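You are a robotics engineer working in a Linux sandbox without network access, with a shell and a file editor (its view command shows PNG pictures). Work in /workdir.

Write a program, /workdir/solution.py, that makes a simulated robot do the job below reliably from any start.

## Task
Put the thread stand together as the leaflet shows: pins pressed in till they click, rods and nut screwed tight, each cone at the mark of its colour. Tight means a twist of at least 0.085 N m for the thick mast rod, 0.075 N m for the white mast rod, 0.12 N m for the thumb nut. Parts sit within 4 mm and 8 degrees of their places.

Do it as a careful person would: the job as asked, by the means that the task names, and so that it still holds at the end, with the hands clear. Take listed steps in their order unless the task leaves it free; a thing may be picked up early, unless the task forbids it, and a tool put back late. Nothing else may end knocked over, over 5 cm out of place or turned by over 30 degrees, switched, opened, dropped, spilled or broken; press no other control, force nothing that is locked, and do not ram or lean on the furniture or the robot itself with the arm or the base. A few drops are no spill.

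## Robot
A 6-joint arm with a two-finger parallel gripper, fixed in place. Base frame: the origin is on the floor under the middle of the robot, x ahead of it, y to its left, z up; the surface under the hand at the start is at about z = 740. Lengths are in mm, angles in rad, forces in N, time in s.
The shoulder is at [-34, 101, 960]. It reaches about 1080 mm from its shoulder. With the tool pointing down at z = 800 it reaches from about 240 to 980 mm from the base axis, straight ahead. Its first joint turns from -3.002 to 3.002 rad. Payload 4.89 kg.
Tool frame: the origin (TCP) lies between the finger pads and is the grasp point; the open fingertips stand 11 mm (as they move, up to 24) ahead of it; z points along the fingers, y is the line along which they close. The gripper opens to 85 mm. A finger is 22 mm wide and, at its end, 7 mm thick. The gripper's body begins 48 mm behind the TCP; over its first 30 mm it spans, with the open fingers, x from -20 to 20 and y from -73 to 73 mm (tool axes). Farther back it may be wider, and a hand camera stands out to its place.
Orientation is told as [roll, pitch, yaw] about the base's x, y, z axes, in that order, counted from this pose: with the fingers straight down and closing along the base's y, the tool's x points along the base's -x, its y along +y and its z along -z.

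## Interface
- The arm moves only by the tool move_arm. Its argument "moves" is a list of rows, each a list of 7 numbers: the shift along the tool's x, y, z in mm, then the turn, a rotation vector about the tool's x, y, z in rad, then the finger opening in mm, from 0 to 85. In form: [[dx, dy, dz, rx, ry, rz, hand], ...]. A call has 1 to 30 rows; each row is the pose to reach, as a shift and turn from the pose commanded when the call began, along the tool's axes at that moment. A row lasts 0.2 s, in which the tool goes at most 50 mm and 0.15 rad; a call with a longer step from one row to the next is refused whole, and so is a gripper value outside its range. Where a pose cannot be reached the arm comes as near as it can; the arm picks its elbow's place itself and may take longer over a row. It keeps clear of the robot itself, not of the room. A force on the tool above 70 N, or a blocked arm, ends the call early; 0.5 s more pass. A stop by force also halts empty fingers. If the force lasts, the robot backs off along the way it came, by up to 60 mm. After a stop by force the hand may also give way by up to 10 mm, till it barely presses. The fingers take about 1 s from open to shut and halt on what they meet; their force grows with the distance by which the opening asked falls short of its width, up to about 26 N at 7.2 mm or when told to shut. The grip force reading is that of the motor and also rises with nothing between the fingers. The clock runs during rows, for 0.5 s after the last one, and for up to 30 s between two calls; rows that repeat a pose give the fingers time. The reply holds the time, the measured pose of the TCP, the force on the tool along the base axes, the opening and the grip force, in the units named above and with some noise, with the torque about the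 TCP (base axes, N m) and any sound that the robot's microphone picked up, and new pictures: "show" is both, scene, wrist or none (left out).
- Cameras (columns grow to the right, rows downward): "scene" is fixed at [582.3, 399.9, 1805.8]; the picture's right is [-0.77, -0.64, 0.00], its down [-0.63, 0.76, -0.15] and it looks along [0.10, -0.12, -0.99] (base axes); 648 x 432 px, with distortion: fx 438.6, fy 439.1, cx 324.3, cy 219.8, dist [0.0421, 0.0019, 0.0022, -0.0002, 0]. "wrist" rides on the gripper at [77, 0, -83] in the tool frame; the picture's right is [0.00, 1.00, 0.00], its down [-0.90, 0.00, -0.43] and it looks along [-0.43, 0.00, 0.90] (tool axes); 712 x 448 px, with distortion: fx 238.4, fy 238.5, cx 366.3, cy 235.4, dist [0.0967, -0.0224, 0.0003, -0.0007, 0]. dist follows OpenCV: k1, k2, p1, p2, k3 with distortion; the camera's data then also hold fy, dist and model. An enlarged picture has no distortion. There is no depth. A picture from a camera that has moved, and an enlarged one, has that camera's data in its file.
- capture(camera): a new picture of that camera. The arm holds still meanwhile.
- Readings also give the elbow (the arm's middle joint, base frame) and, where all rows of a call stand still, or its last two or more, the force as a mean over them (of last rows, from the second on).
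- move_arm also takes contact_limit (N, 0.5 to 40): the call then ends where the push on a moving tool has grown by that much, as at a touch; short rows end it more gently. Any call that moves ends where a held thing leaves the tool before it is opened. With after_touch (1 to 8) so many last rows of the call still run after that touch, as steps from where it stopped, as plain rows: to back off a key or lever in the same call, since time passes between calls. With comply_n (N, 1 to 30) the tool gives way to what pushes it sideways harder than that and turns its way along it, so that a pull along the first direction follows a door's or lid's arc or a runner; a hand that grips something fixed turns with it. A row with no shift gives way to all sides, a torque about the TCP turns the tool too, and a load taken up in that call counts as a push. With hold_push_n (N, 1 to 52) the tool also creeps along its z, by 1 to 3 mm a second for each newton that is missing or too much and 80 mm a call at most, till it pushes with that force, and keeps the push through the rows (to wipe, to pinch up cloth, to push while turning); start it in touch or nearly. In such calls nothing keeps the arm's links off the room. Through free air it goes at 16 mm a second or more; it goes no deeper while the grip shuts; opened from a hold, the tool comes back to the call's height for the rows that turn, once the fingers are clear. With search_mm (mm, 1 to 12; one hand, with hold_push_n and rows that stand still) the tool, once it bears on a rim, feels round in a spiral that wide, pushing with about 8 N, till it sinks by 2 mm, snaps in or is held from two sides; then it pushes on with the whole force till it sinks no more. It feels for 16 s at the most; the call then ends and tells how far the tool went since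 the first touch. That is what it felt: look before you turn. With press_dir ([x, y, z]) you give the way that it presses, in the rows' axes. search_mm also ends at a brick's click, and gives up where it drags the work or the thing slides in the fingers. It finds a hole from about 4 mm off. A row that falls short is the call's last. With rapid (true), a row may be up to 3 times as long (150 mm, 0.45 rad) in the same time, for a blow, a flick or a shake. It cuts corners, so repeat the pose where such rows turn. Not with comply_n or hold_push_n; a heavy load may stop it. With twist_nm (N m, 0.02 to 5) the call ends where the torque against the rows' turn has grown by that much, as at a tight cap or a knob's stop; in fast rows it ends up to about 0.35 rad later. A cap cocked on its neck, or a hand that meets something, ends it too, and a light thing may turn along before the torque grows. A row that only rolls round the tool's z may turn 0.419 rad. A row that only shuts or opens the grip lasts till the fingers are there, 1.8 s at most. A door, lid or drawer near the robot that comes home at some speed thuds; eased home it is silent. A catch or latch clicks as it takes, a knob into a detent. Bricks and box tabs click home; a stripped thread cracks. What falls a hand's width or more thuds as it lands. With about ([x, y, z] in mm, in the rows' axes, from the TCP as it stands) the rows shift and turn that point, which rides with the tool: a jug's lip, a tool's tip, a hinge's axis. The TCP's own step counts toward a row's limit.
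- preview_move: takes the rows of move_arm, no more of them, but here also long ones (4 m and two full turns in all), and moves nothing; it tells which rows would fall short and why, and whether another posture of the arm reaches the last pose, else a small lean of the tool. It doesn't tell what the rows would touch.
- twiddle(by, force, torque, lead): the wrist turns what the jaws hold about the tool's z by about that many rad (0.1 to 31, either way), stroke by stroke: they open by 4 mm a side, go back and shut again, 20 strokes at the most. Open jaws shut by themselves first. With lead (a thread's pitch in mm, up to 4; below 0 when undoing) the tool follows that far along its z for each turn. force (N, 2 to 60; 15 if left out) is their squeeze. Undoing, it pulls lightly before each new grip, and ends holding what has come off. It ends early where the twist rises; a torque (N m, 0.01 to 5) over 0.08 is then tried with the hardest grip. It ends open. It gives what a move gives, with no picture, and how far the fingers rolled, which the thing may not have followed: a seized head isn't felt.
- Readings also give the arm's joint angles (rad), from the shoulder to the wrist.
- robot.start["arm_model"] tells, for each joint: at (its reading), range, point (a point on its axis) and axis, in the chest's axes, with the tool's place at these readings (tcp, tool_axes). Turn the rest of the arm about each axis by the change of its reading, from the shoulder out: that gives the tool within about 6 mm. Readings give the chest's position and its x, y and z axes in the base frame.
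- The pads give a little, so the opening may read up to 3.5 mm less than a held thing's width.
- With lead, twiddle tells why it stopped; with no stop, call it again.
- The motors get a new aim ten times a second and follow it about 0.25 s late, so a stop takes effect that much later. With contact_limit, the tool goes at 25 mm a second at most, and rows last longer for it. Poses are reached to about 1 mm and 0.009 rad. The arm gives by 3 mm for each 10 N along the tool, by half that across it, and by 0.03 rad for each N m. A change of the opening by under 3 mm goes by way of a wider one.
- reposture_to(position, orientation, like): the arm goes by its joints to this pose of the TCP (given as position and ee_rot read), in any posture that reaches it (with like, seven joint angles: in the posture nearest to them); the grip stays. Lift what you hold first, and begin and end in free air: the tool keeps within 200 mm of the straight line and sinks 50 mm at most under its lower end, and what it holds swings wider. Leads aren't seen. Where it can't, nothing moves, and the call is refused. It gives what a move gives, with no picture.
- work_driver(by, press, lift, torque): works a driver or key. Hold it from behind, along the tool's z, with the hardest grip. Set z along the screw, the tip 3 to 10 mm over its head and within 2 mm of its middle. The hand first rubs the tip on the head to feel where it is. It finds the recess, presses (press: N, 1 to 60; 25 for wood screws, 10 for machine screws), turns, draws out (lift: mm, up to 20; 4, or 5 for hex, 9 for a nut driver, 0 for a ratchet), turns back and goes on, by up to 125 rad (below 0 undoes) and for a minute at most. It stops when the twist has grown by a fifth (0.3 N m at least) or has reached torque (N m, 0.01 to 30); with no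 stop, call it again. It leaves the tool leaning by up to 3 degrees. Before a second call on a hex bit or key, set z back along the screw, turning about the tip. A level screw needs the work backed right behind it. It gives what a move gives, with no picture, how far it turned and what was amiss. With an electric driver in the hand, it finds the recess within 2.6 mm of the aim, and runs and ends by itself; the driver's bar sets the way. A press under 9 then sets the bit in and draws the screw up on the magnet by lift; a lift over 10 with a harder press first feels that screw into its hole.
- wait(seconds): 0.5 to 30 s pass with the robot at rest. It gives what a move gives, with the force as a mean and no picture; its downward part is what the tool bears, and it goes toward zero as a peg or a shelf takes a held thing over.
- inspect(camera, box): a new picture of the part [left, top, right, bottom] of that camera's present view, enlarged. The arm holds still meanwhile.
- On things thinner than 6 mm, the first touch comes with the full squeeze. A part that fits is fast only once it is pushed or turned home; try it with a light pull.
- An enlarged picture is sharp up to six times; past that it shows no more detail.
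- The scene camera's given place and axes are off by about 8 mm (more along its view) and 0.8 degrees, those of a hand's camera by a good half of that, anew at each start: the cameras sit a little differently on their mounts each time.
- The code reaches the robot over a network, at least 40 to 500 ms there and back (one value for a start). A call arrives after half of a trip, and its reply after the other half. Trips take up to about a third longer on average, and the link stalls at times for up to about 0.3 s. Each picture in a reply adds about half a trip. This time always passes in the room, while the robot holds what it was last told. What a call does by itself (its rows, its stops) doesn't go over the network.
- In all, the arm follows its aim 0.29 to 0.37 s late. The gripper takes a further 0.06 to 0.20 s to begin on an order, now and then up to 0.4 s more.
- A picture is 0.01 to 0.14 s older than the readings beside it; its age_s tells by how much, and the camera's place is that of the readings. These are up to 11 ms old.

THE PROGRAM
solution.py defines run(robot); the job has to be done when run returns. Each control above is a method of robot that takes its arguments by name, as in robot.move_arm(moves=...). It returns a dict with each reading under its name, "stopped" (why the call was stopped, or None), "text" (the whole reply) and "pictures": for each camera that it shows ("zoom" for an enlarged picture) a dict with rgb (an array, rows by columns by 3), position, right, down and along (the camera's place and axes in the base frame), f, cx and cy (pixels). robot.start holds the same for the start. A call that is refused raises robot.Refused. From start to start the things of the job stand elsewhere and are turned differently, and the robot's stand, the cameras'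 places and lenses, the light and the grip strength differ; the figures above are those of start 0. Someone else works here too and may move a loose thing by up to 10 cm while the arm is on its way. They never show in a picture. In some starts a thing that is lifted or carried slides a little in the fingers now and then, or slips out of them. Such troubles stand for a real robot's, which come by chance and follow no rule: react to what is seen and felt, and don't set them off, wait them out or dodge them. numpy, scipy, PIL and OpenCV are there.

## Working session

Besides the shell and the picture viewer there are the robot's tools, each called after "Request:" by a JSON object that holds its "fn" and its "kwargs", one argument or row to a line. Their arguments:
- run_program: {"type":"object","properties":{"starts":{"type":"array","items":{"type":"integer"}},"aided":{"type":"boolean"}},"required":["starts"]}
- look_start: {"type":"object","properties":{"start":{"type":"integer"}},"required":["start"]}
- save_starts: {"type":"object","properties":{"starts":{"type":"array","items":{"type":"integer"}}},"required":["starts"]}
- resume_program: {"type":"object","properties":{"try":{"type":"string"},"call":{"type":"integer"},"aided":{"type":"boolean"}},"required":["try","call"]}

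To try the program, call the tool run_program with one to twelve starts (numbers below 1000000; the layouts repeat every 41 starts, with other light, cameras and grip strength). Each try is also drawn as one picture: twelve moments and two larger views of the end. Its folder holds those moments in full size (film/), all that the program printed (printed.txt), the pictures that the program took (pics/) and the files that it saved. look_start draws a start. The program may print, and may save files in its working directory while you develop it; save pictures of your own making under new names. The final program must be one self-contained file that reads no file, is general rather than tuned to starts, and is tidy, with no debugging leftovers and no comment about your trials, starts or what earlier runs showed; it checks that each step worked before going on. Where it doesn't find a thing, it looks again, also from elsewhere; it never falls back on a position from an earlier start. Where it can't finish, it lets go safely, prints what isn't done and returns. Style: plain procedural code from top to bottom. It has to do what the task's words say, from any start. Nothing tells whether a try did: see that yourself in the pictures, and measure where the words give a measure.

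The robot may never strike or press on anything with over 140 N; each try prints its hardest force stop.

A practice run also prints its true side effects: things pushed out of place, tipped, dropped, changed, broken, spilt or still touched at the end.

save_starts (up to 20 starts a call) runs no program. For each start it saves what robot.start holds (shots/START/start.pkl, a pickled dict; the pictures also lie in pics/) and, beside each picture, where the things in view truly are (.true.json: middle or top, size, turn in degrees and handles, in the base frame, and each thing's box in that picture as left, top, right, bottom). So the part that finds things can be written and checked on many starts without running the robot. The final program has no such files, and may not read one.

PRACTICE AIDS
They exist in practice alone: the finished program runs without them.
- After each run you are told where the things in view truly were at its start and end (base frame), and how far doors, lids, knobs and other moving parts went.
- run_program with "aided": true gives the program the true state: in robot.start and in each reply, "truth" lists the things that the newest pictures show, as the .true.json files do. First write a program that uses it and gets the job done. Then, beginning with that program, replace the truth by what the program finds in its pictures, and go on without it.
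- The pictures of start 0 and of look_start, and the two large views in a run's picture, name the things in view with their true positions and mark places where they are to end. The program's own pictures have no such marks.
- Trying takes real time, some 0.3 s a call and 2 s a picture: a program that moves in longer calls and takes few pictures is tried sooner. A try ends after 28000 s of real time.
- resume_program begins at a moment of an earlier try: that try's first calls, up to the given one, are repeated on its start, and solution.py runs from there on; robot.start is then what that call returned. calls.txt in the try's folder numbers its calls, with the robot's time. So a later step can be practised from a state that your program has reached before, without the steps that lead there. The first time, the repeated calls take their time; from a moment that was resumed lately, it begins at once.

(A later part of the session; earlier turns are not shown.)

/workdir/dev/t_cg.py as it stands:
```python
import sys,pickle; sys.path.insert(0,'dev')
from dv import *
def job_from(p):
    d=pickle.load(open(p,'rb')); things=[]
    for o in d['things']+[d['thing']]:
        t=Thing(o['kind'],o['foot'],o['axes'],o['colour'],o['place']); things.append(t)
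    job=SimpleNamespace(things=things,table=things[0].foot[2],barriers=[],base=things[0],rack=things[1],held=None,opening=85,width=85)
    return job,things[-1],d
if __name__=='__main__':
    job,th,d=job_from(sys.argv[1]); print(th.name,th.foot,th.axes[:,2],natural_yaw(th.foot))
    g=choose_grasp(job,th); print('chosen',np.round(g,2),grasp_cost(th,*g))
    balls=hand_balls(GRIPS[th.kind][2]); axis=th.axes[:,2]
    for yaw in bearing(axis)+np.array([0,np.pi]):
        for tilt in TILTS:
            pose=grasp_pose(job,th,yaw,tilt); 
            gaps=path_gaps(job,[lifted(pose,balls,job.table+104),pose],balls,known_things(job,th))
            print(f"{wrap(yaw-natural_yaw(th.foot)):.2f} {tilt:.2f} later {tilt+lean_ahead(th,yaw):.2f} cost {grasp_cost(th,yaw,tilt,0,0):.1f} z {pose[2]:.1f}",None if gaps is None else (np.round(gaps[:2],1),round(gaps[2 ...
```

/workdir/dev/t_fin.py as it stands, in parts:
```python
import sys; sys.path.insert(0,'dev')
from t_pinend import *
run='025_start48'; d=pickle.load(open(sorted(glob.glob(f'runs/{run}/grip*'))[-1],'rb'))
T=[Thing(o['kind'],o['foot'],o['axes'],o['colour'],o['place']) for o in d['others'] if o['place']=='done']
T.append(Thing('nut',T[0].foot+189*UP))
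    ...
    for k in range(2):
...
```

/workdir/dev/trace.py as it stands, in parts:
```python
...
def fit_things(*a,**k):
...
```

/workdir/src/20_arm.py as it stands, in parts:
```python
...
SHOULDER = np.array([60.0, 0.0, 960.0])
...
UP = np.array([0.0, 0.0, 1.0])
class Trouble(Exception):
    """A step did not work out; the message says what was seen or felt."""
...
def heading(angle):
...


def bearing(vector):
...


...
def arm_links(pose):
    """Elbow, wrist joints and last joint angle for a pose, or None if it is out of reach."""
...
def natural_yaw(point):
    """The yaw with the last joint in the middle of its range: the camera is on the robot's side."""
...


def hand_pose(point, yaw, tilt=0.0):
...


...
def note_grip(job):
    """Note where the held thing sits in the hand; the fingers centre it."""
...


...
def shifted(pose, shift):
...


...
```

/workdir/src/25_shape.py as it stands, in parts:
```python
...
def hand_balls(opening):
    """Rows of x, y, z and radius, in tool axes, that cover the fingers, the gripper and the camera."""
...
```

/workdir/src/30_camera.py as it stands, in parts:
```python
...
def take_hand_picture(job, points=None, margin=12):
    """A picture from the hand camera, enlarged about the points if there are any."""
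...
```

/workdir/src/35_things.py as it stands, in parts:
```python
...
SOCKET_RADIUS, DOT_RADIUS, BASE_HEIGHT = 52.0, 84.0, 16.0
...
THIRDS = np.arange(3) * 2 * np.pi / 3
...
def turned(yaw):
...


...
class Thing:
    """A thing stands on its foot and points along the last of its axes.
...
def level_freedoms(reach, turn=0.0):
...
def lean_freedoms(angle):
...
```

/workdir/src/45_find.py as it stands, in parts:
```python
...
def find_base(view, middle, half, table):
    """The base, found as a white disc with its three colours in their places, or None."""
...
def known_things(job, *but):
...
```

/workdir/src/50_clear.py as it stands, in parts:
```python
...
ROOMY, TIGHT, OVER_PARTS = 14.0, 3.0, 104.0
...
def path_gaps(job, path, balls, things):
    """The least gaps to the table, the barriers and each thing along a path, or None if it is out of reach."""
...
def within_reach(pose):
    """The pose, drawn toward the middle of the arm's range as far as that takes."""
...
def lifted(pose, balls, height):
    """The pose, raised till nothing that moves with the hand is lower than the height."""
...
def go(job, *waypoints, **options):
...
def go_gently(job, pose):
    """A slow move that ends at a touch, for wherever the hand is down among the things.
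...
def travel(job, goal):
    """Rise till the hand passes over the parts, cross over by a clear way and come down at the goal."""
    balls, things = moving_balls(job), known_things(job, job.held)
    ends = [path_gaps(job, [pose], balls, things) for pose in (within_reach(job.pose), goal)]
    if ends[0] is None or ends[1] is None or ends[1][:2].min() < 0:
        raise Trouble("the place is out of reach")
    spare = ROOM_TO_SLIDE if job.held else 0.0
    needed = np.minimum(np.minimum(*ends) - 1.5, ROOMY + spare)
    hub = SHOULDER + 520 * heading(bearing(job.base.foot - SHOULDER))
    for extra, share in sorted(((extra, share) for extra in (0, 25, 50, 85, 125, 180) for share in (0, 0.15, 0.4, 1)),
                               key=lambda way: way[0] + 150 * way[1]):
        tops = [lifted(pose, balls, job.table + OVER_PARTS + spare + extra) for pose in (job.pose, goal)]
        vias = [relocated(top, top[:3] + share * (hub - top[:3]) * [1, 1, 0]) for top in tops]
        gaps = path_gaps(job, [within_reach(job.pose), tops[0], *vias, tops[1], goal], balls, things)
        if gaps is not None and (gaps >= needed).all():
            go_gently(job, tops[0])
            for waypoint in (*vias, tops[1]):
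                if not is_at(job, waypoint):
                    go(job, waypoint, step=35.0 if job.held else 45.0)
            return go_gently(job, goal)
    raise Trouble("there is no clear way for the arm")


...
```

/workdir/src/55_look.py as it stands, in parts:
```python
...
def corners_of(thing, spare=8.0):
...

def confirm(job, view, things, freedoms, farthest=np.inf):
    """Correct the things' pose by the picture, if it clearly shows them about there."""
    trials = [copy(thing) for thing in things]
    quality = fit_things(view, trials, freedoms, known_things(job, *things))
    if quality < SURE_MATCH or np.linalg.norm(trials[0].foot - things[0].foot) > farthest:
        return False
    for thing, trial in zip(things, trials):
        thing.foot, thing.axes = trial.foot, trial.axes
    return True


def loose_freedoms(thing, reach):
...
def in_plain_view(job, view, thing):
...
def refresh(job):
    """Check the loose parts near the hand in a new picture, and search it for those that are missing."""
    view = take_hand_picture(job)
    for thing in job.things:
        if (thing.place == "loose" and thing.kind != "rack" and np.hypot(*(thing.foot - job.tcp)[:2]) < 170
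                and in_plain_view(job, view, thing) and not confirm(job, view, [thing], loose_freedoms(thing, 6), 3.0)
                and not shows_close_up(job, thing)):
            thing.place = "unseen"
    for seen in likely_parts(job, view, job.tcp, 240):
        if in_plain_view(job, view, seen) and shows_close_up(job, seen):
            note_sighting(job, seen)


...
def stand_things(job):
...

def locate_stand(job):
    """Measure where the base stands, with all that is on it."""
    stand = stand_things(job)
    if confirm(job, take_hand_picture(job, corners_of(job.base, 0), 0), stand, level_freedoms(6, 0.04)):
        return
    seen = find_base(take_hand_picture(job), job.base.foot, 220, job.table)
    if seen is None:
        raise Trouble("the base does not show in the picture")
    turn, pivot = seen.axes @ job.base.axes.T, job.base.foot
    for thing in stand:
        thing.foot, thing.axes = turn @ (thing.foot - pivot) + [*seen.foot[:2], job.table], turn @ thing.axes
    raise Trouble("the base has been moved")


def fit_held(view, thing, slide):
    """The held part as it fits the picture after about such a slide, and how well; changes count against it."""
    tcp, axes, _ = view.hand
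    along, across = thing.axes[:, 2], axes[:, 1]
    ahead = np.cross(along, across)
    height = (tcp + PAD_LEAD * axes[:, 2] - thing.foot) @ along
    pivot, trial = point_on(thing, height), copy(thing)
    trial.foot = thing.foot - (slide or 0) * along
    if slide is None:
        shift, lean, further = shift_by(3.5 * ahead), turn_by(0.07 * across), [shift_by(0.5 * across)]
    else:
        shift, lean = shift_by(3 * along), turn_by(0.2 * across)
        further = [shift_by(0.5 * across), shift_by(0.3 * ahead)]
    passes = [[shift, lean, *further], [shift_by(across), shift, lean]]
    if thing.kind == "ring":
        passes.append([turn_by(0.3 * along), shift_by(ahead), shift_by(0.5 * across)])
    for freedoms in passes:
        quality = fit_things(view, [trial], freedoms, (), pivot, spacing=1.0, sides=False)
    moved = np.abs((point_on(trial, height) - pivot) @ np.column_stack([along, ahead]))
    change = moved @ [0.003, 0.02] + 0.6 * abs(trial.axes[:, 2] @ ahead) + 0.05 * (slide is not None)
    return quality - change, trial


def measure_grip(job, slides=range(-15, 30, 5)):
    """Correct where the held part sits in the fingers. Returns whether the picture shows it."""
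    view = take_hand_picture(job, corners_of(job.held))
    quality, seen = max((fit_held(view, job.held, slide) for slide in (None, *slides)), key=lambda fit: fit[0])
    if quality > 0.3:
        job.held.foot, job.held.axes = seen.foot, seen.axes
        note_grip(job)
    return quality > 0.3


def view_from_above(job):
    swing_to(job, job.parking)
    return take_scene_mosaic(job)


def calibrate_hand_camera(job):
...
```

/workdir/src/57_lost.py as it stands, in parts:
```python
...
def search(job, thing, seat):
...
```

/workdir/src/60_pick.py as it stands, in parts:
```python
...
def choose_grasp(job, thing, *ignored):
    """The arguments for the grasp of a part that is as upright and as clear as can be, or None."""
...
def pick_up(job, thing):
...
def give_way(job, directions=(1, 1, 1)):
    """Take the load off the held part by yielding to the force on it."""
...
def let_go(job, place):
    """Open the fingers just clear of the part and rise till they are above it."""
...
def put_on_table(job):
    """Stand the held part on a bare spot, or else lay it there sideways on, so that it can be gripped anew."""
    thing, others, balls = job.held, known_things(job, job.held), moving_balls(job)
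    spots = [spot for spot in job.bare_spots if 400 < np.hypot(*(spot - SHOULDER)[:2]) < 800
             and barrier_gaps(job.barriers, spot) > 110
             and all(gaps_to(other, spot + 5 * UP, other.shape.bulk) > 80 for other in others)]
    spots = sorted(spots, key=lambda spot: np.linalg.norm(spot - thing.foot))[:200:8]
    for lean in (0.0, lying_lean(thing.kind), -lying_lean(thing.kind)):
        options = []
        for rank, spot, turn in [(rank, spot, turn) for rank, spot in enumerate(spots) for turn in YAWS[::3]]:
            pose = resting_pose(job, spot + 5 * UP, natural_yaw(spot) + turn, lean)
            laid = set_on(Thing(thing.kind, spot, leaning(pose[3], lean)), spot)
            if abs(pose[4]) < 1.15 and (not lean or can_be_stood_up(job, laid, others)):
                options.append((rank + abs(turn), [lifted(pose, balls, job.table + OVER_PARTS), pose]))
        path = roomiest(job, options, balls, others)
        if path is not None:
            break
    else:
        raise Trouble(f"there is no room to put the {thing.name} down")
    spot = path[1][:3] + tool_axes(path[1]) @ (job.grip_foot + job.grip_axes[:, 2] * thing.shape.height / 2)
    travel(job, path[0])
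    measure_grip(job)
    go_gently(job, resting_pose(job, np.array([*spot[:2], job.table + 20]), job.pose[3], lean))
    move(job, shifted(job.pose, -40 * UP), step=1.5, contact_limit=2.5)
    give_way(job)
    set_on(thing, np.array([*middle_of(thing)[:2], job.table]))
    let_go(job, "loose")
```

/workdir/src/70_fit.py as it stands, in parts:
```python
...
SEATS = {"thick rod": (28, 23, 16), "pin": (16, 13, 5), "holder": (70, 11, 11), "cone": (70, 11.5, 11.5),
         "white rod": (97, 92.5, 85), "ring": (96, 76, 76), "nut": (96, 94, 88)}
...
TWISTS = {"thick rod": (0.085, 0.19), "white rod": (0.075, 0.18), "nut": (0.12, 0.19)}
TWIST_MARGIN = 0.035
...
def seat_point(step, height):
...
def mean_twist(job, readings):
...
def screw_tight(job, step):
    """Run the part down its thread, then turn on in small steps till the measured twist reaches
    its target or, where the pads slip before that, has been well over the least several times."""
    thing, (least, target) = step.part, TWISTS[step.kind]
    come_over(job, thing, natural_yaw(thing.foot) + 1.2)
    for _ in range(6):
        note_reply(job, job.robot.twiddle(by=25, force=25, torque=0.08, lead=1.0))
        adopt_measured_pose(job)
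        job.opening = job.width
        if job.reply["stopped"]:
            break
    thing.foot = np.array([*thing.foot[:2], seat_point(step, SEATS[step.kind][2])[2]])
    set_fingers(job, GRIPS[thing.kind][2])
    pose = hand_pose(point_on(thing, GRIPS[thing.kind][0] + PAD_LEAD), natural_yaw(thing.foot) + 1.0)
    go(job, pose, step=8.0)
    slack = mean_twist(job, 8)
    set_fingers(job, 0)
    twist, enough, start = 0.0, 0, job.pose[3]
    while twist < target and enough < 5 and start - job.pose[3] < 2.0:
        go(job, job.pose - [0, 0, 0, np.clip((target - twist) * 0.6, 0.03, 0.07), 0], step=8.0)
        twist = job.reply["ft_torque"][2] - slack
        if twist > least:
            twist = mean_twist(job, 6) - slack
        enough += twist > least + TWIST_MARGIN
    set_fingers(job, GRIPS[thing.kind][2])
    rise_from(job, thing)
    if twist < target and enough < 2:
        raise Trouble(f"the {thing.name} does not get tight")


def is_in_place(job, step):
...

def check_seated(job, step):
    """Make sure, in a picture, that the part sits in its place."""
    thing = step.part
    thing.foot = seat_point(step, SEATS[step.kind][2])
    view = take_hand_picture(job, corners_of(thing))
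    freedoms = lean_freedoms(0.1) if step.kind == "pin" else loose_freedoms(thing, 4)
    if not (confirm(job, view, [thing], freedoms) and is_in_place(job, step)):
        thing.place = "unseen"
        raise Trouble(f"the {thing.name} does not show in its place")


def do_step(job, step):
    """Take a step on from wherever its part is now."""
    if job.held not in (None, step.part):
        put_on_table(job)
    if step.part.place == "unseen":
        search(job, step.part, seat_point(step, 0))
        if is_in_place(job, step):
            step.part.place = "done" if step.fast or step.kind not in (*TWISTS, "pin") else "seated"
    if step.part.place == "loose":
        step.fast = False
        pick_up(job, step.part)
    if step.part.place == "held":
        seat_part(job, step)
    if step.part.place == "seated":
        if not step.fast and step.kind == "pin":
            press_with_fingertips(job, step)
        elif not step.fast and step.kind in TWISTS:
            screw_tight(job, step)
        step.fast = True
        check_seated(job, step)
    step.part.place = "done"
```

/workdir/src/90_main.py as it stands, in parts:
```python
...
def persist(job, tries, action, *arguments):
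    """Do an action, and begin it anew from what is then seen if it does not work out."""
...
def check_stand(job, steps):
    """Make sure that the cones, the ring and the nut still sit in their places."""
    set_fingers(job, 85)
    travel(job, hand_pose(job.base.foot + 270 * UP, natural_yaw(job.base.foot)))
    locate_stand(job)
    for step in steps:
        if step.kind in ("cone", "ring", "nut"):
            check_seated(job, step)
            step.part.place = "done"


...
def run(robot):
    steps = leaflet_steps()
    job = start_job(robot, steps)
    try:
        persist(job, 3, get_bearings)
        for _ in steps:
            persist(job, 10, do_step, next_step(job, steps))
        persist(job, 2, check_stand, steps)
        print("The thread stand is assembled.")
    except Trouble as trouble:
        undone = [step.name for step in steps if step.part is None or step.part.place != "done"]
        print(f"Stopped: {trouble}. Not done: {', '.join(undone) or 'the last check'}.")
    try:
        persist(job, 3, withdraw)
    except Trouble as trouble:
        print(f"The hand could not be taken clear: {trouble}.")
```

```bash
cd /workdir && cat > dev/t_trav.py <<'EOF'
import sys; sys.path.insert(0,'dev')
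from t_far import *
run='027_start47'; d=pickle.load(open(sorted(glob.glob(f'runs/{run}/grip*'))[-1],'rb'))
T=[Thing(o['kind'],o['foot'],o['axes'],o['colour'],o['place']) for o in d['others']]
T.append(Thing('ring',T[0].foot+177*UP,place='done'))
job=SimpleNamespace(things=T,table=740.,barriers=[],base=T[0],rack=T[1],held=None,opening=46,width=46)
start=np.array([190.9,-459.9,974.7,natural_yaw([190.9,-459.9]),0]); goal=np.array([-67.9,-743,865.7,-1.92,0])
for z in (766,866,900,950,1000):
    print(z,[int(arm_links(np.array([*((1-s)*start[:2]+s*goal[:2]),z,(1-s)*start[3]+s*goal[3],0])) is not None) for s in np.linspace(0,1,21)])
print(start,path_gaps(job,[goal],hand_balls(46),T))
EOF
python3 dev/t_trav.py; sed -n '/> do_step nut/,$p' runs/019_start6/trace.txt | grep -E "travel|move" | head -8 | cut -c1-150
```

```text
766 [1, 1, 1, 1, 1, 1, 1, 1, 1, 1, 1, 1, 1, 1, 1, 1, 1, 1, 1, 1, 1]
866 [1, 1, 1, 1, 1, 1, 1, 1, 1, 1, 1, 1, 1, 1, 1, 1, 1, 1, 1, 1, 1]
900 [1, 1, 1, 1, 1, 1, 1, 1, 1, 1, 1, 1, 1, 1, 1, 0, 0, 0, 1, 1, 1]
950 [1, 1, 1, 1, 1, 1, 1, 1, 1, 1, 1, 1, 1, 1, 1, 0, 0, 0, 0, 0, 1]
1000 [1, 1, 1, 1, 1, 1, 1, 1, 1, 1, 1, 1, 1, 1, 1, 0, 0, 0, 0, 0, 0]
[ 190.9  -459.9   974.7    -1.58    0.  ] [ 104.06  932.   1000.     95.95 1000.   1000.     88.72 1000.  ]
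```

```bash
cd /workdir && python3 - <<'EOF'
def edit(p,*pairs):
    s=open(p).read()
    for a,b in pairs:
        assert a in s,(p,a)
        s=s.replace(a,b)
    open(p,'w').write(s)
edit('src/50_clear.py',('''    hub = SHOULDER + 520 * heading(bearing(job.base.foot - SHOULDER))
    for extra, share in sorted(((extra, share) for extra in (0, 25, 50, 85, 125, 180) for share in (0, 0.15, 0.4, 1)),
                               key=lambda way: way[0] + 150 * way[1]):
        tops = [lifted(pose, balls, job.table + OVER_PARTS + spare + extra) for pose in (job.pose, goal)]
''','''    ways = product((0, 25, 50, 85, 125, 180), (0, 0.15, 0.4, 1), (520, 780))
    for extra, share, radius in sorted(ways, key=lambda way: way[0] + 150 * way[1] + 0.2 * way[2]):
        hub = SHOULDER + radius * heading(bearing(job.base.foot - SHOULDER))
        tops = [lifted(pose, balls, job.table + OVER_PARTS + spare + extra) for pose in (job.pose, goal)]
'''))
s=open('src/55_look.py').read()
a=s.index('def locate_stand'); b=s.index('def fit_held')
s=s[:a]+'''def locate_stand(job):
    """Measure where the base stands, with all that is on it."""
    stand, freedoms = stand_things(job), level_freedoms(6, 0.06)
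    if confirm(job, take_hand_picture(job, corners_of(job.base, 0), 0), stand, freedoms, freedoms[::-1], freedoms):
        return
    seen = find_base(take_hand_picture(job), job.base.foot, 220, job.table)
    if seen is None:
        raise Trouble("the base does not show in the picture")
    turn, pivot = seen.axes @ job.base.axes.T, job.base.foot
    for thing in stand:
        thing.foot, thing.axes = turn @ (thing.foot - pivot) + [*seen.foot[:2], job.table], turn @ thing.axes
    if np.linalg.norm(job.base.foot - pivot) + 60 * abs(bearing(turn[:, 0])) > 4:
        raise Trouble("the base has been moved")


def look_over_stand(job):
    travel(job, within_reach(hand_pose(job.base.foot + 270 * UP, natural_yaw(job.base.foot))))
    locate_stand(job)


'''+s[b:]
open('src/55_look.py','w').write(s)
edit('src/55_look.py',('''def confirm(job, view, things, freedoms, farthest=np.inf):
    """Correct the things' pose by the picture, if it clearly shows them about there."""
    trials = [copy(thing) for thing in things]
    quality = fit_things(view, trials, freedoms, known_things(job, *things))
''','''def confirm(job, view, things, *passes, farthest=np.inf):
    """Correct the things' pose by the picture, if it clearly shows them about there."""
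    trials = [copy(thing) for thing in things]
    for freedoms in passes:
        quality = fit_things(view, trials, freedoms, known_things(job, *things))
'''),('''                and in_plain_view(job, view, thing) and not confirm(job, view, [thing], loose_freedoms(thing, 6), 3.0)
''','''                and in_plain_view(job, view, thing)
                and not confirm(job, view, [thing], loose_freedoms(thing, 6), farthest=3.0)
'''))
edit('src/60_pick.py',('''    note_grip(job)
    go_gently(job, within_reach(shifted(job.pose, 25 * UP)))
''','''    note_grip(job)
    try:
        go_gently(job, within_reach(shifted(job.pose, 25 * UP)))
    except Trouble:
        if job.held:
            give_way(job)
            let_go(job, "unseen")
        raise
'''),('''    let_go(job, "loose")

''','''    let_go(job, "loose")


def far_parts(job):
    """The parts that the arm could not get at any more once the stand has grown."""
    later, top = copy(job), job.base.foot + (BASE_HEIGHT + ROOMY) * UP
    later.things = [Thing("thick rod", top),
                    *(Thing("cone", top + job.base.axes @ (SOCKET_RADIUS * heading(angle))) for angle in THIRDS)]
    return [thing for thing in known_things(job, job.base, job.rack) if not choose_grasp(later, thing)]


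def bring_nearer(job, thing):
    if job.held:
        put_on_table(job)
    if thing.place == "unseen":
        search(job, thing, job.base.foot)
    if thing in far_parts(job):
        pick_up(job, thing)
        put_on_table(job)

'''))
edit('src/70_fit.py',('''    twist, enough, start = 0.0, 0, job.pose[3]
    while twist < target and enough < 5 and start - job.pose[3] < 2.0:
        go(job, job.pose - [0, 0, 0, np.clip((target - twist) * 0.6, 0.03, 0.07), 0], step=8.0)
        twist = job.reply["ft_torque"][2] - slack
        if twist > least:
            twist = mean_twist(job, 6) - slack
        enough += twist > least + TWIST_MARGIN
''','''    twists, start = [0.0] * 5, job.pose[3]
    while twists[-1] < target and sorted(twists)[-5] < least + TWIST_MARGIN and start - job.pose[3] < 2.0:
        go(job, job.pose - [0, 0, 0, np.clip((target - twists[-1]) * 0.6, 0.04, 0.07), 0], step=8.0)
        twists.append((mean_twist(job, 6) if job.reply["ft_torque"][2] > least else 0.0) - slack)
'''),('''    if twist < target and enough < 2:
''','''    if twists[-1] < target and np.mean(sorted(twists)[-3:]) < least + TWIST_MARGIN / 2:
'''))
s=open('src/70_fit.py').read()
a=s.index('def check_seated'); b=s.index('def do_step')
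s=s[:a]+'''def shows_in_place(job, step):
    thing = step.part
    thing.foot = seat_point(step, SEATS[step.kind][2])
    freedoms = lean_freedoms(0.1) if step.kind == "pin" else loose_freedoms(thing, 4)
    return confirm(job, take_hand_picture(job, corners_of(thing)), [thing], freedoms) and is_in_place(job, step)


def check_seated(job, step):
    """Make sure that the part sits in its place; after screwing, and in doubt, the base is measured first."""
    if step.kind in TWISTS or not shows_in_place(job, step):
        look_over_stand(job)
        if not shows_in_place(job, step):
            step.part.place = "unseen"
            raise Trouble(f"the {step.name} does not show in its place")


'''+s[b:]
open('src/70_fit.py','w').write(s)
edit('src/90_main.py',('''    travel(job, hand_pose(job.base.foot + 270 * UP, natural_yaw(job.base.foot)))
    locate_stand(job)
    for step in steps:
        if step.kind in ("cone", "ring", "nut"):
            check_seated(job, step)
            step.part.place = "done"
''','''    look_over_stand(job)
    for step in steps:
        if step.kind in ("cone", "ring", "nut") and not shows_in_place(job, step):
            raise Trouble(f"the {step.name} does not show in its place")
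'''),('''        for _ in steps:
''','''        for thing in far_parts(job):
            persist(job, 8, bring_nearer, thing)
        for _ in steps:
'''))
EOF
sed -i 's/ check_stand.\.split/ check_stand bring_nearer far_parts'"'"'.split/' dev/trace.py; grep -c "bring_nearer far_parts'" dev/trace.py; ./build.sh dev/trace.py; python3 dev/t_fin.py >/dev/null; python3 - <<'EOF'
import sys,time; sys.path.insert(0,'dev')
from dv import *
import json,glob
K={'thread stand base':'base','cone holder':'holder','thread guide ring':'ring','spool pin':'pin','thick mast rod':'thick rod','white mast rod':'white rod','thumb nut':'nut'}
for s in range(20):
    d=json.load(open(glob.glob(f'shots/{s}/**/*scene*.true.json',recursive=True)[0])); T=[]
    for t in d['things']:
        k=K.get(t['name'],'cone' if 'thread cone' in t['name'] else None)
        if k: T.append(Thing(k,[*t['centre'][:2],t['foot_top_z'][0]],turned(np.radians(t['yaw']))))
    b=[t for t in T if t.kind=='base'][0]
    job=SimpleNamespace(things=T,table=740.,barriers=[],base=b,rack=None,held=None,opening=46,width=46); t0=time.time()
    print(s,[(t.kind,round(np.hypot(*(t.foot-SHOULDER)[:2]))) for t in far_parts(job)],f'{time.time()-t0:.0f}s',end=' | ')
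EOF
```

```text
1
2030 solution.py
0 [] 2s | 1 [] 1s | 2 [] 2s | 3 [] 1s | 4 [] 1s | 5 [] 1s | 6 [] 3s | 7 [] 1s | 8 [] 1s | 9 [] 1s | 10 [] 1s | 11 [] 2s | 12 [] 2s | 13 [('cone', 1078)] 1s | 14 [] 2s | 15 [] 2s | 16 [] 2s | 17 [] 1s | 18 [] 1s | 19 [] 1s | 
```

```bash
cd /workdir && ls && wc -l src/*.py && cat build.sh && ./build.sh dev/trace.py && python3 -c "import ast;ast.parse(open('solution.py').read())" && cat src/10_head.py src/20_arm.py
```

```text
__pycache__
build.sh
dev
mont.py
pic.py
pics
runs
shots
solution.py
src
start0
summ.py
tmp
tr.sh
trace.txt
   15 src/10_head.py
  177 src/20_arm.py
   32 src/25_shape.py
  144 src/30_camera.py
  274 src/35_things.py
   33 src/40_calibrate.py
  216 src/45_find.py
  138 src/50_clear.py
  157 src/55_look.py
  166 src/57_lost.py
  211 src/60_pick.py
  283 src/70_fit.py
   84 src/90_main.py
 1930 total
#!/bin/sh
cd /workdir && cat src/*.py "$@" > solution.py && python3 -m py_compile solution.py && wc -l solution.py
2030 solution.py
"""Assemble the thread stand: thick rod, pins, holders, cones, white rod, guide ring, thumb nut.

Lengths are in mm and angles in rad. A hand pose is [x, y, z, yaw, tilt]: the fingers always
close along a level line, and a positive tilt points them away from the hand camera.
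"""
from copy import copy
from itertools import combinations, product
from types import SimpleNamespace

import cv2
import numpy as np
from scipy import ndimage
from scipy.optimize import least_squares
from scipy.spatial.transform import Rotation

# ---------------------------------------------------------------- arm

SHOULDER = np.array([60.0, 0.0, 960.0])
UPPER_ARM, FOREARM, WRIST_SIDE, WRIST_LINK, WRIST_TO_TCP = 425.0, 392.0, 134.0, 100.0, 242.0
ROBOT_POLE = np.array([-80.0, -167.0, 960.0])
TOOL_DOWN = np.diag([-1.0, 1.0, -1.0])
UP = np.array([0.0, 0.0, 1.0])


class Trouble(Exception):
    """A step did not work out; the message says what was seen or felt."""


def wrap(angle, period=2 * np.pi):
    return (angle + period / 2) % period - period / 2


def heading(angle):
    return np.array([np.cos(angle), np.sin(angle), 0.0])


def bearing(vector):
    return np.arctan2(vector[1], vector[0])


def tool_axes(pose):
    c, s, ct, st = np.cos(pose[3]), np.sin(pose[3]), np.cos(pose[4]), np.sin(pose[4])
    return np.array([[-c * ct, -s, c * st], [-s * ct, c, s * st], [-st, 0.0, -ct]])


def arm_links(pose):
    """Elbow, wrist joints and last joint angle for a pose, or None if it is out of reach."""
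    axes = tool_axes(pose)
    wrist = pose[:3] - WRIST_TO_TCP * axes[:, 2]
    radius = np.hypot(*(wrist - SHOULDER)[:2])
    if radius < WRIST_SIDE + 60:
        return None
    swing = bearing(wrist - SHOULDER) - np.arcsin(WRIST_SIDE / radius)
    ahead, side = heading(swing), heading(swing + np.pi / 2)
    link = np.cross(side, axes[:, 2])
    if np.linalg.norm(link) < 0.35:
        return None
    link /= np.linalg.norm(link)
    corner = wrist + WRIST_LINK * link
    out, rise = (corner - SHOULDER) @ ahead, corner[2] - SHOULDER[2]
    span = np.hypot(out, rise)
    if not 150 < span < UPPER_ARM + FOREARM - 1.5 or (rise < -20 and out < 265):
        return None
    lift = np.arctan2(rise, out) + np.arccos(
        (span ** 2 + UPPER_ARM ** 2 - FOREARM ** 2) / (2 * span * UPPER_ARM))
    roll = np.arctan2(np.cross(link, axes[:, 0]) @ axes[:, 2], link @ axes[:, 0])
    roll = swing - pose[3] + wrap(roll - swing + pose[3])
    if abs(roll) > 2.98 or not -2.3 < swing < 2.0:
        return None
    elbow_out = UPPER_ARM * np.cos(lift)
    pole_out, pole_side = (ROBOT_POLE - SHOULDER) @ ahead, (ROBOT_POLE - SHOULDER) @ side
    if (np.hypot(max(elbow_out - pole_out, pole_out - out, 0), pole_side) < 88
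            or np.hypot(elbow_out - pole_out, max(33 - pole_side, pole_side - WRIST_SIDE, 0)) < 120):
        return None
    elbow = SHOULDER + elbow_out * ahead + UPPER_ARM * np.sin(lift) * UP
    return SimpleNamespace(elbow=elbow, forearm_end=corner - WRIST_SIDE * side, corner=corner,
                           wrist=wrist, roll=roll, stretch=span)


def natural_yaw(point):
    """The yaw with the last joint in the middle of its range: the camera is on the robot's side."""
    offset = np.asarray(point)[:2] - SHOULDER[:2]
    return bearing(offset) - np.arcsin(min(1.0, WRIST_SIDE / np.hypot(*offset)))


def hand_pose(point, yaw, tilt=0.0):
    middle = natural_yaw(point)
    return np.array([*point, middle + wrap(yaw - middle), tilt])


def note_reply(job, reply):
    job.reply = reply
    job.tcp = np.array(reply["position"], float)
    job.axes = Rotation.from_euler("xyz", reply["ee_rot"]).as_matrix() @ TOOL_DOWN
    job.width = reply["gripper_width"]
    job.sounds += " ".join(line for line in reply["text"].split("\n") if line.startswith("heard"))
    if job.held:
        job.held.foot, job.held.axes = job.tcp + job.axes @ job.grip_foot, job.axes @ job.grip_axes


def note_grip(job):
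    """Note where the held thing sits in the hand; the fingers centre it."""
    job.grip_foot, job.grip_axes = (job.held.foot - job.tcp) @ job.axes, job.axes.T @ job.held.axes
    job.grip_foot[1] = 0.0
    axis = job.grip_axes[:, 2]
    job.grip_axes = Rotation.from_rotvec(np.cross(axis, axis * [1, 0, 1])).as_matrix() @ job.grip_axes


def adopt_measured_pose(job):
    """Take the measured pose as the commanded one, after a call that chose its own end."""
    job.aim, job.aim_axes, job.trust = job.tcp.copy(), job.axes.copy(), 1
    swing, roll = job.reply["joint angles"][0], job.reply["joint angles"][6]
    yaw = bearing(job.axes[:, 1]) - np.pi / 2
    tilt = np.arctan2(job.axes[:, 2] @ heading(yaw), -job.axes[2, 2])
    job.pose = np.array([*job.tcp, swing - roll + wrap(yaw - swing + roll), tilt])


def check_held(job):
    """Raise if the fingers have shut on nothing."""
    mean_force(job, 1.0)
    if job.width < job.grip_width / 2:
        lost, job.held = job.held, None
        lost.place = "unseen"
        set_fingers(job, 20)
        raise Trouble(f"the {lost.name} slipped out of the fingers")


def send_rows(job, poses, **options):
    """One call through these poses. Returns why it ended early, or None."""
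    rows = [[*(job.aim_axes.T @ (pose[:3] - job.aim)),
             *Rotation.from_matrix(job.aim_axes.T @ tool_axes(pose)).as_rotvec(), job.opening]
            for pose in poses]
    first = job.pose
    note_reply(job, job.robot.move_arm(moves=np.round(rows, 4).tolist(), **options))
    stop = job.reply["stopped"]
    if not stop and "out of reach" in job.reply["text"]:
        stop = "out of reach"
    if job.held and (job.width < job.grip_width / 2 or "left the tool" in (stop or "")):
        adopt_measured_pose(job)
        check_held(job)
    if stop and "row's line" in stop and np.allclose(first[3:], poses[-1][3:], atol=0.02):
        way = poses[-1][:3] - first[:3]
        share = (job.tcp - first[:3]) @ way / max(way @ way, 1e-9)
        job.pose, job.trust = np.array([*(first[:3] + share * way), *poses[-1][3:]]), 3
    elif stop:
        adopt_measured_pose(job)
        return stop
    else:
        job.pose = np.array(poses[-1], float)
    job.aim, job.aim_axes = job.pose[:3].copy(), tool_axes(job.pose)
    if not stop and np.linalg.norm(job.reply["wrist_force"]) < 2.5:
        job.trust = min(job.trust + 1, 12)
        slip = Rotation.from_matrix(job.axes @ job.aim_axes.T).as_rotvec()
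        job.aim += (job.tcp - job.aim) / job.trust
        job.aim_axes = Rotation.from_rotvec(slip / job.trust).as_matrix() @ job.aim_axes
    return stop


def move(job, *waypoints, step=45.0, turn=0.13, settle=1, **options):
    """Go through the waypoints in straight lines, easing in and out of fast moves."""
    corners = np.array([job.pose, *waypoints], float)
    legs = np.diff(corners, axis=0)
    rows = np.maximum(np.linalg.norm(legs[:, :3], axis=1) / step, np.linalg.norm(legs[:, 3:], axis=1) / turn)
    marks = np.concatenate([[0.0], np.cumsum(rows + 1e-6)])
    count = max(1, int(np.ceil(marks[-1] - 0.01)))
    poses = []
    for part in np.array_split(np.arange(count), -(-count // 24)):
        shares = np.ones(len(part))
        if step > 10 and len(part) > 1:
            shares = np.concatenate([[0.35, 0.65], shares[2:], [0.65, 0.35]])
        at = (part[0] + np.cumsum(shares)) * marks[-1] / count
        poses = list(np.stack([np.interp(at, marks, column) for column in corners.T], axis=1))
        stop = send_rows(job, poses + [poses[-1]] * settle, **options)
        if stop:
            return stop
    return None


def shifted(pose, shift):
    return pose + np.array([*shift, 0.0, 0.0])


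def set_fingers(job, opening):
    job.opening = float(np.clip(opening, 0.0, 85.0))
    note_reply(job, job.robot.move_arm(moves=[[0, 0, 0, 0, 0, 0, job.opening]]))


def mean_force(job, seconds=0.6):
    note_reply(job, job.robot.wait(seconds=seconds))
    return np.array(job.reply.get("mean force", job.reply["wrist_force"]), float)
```

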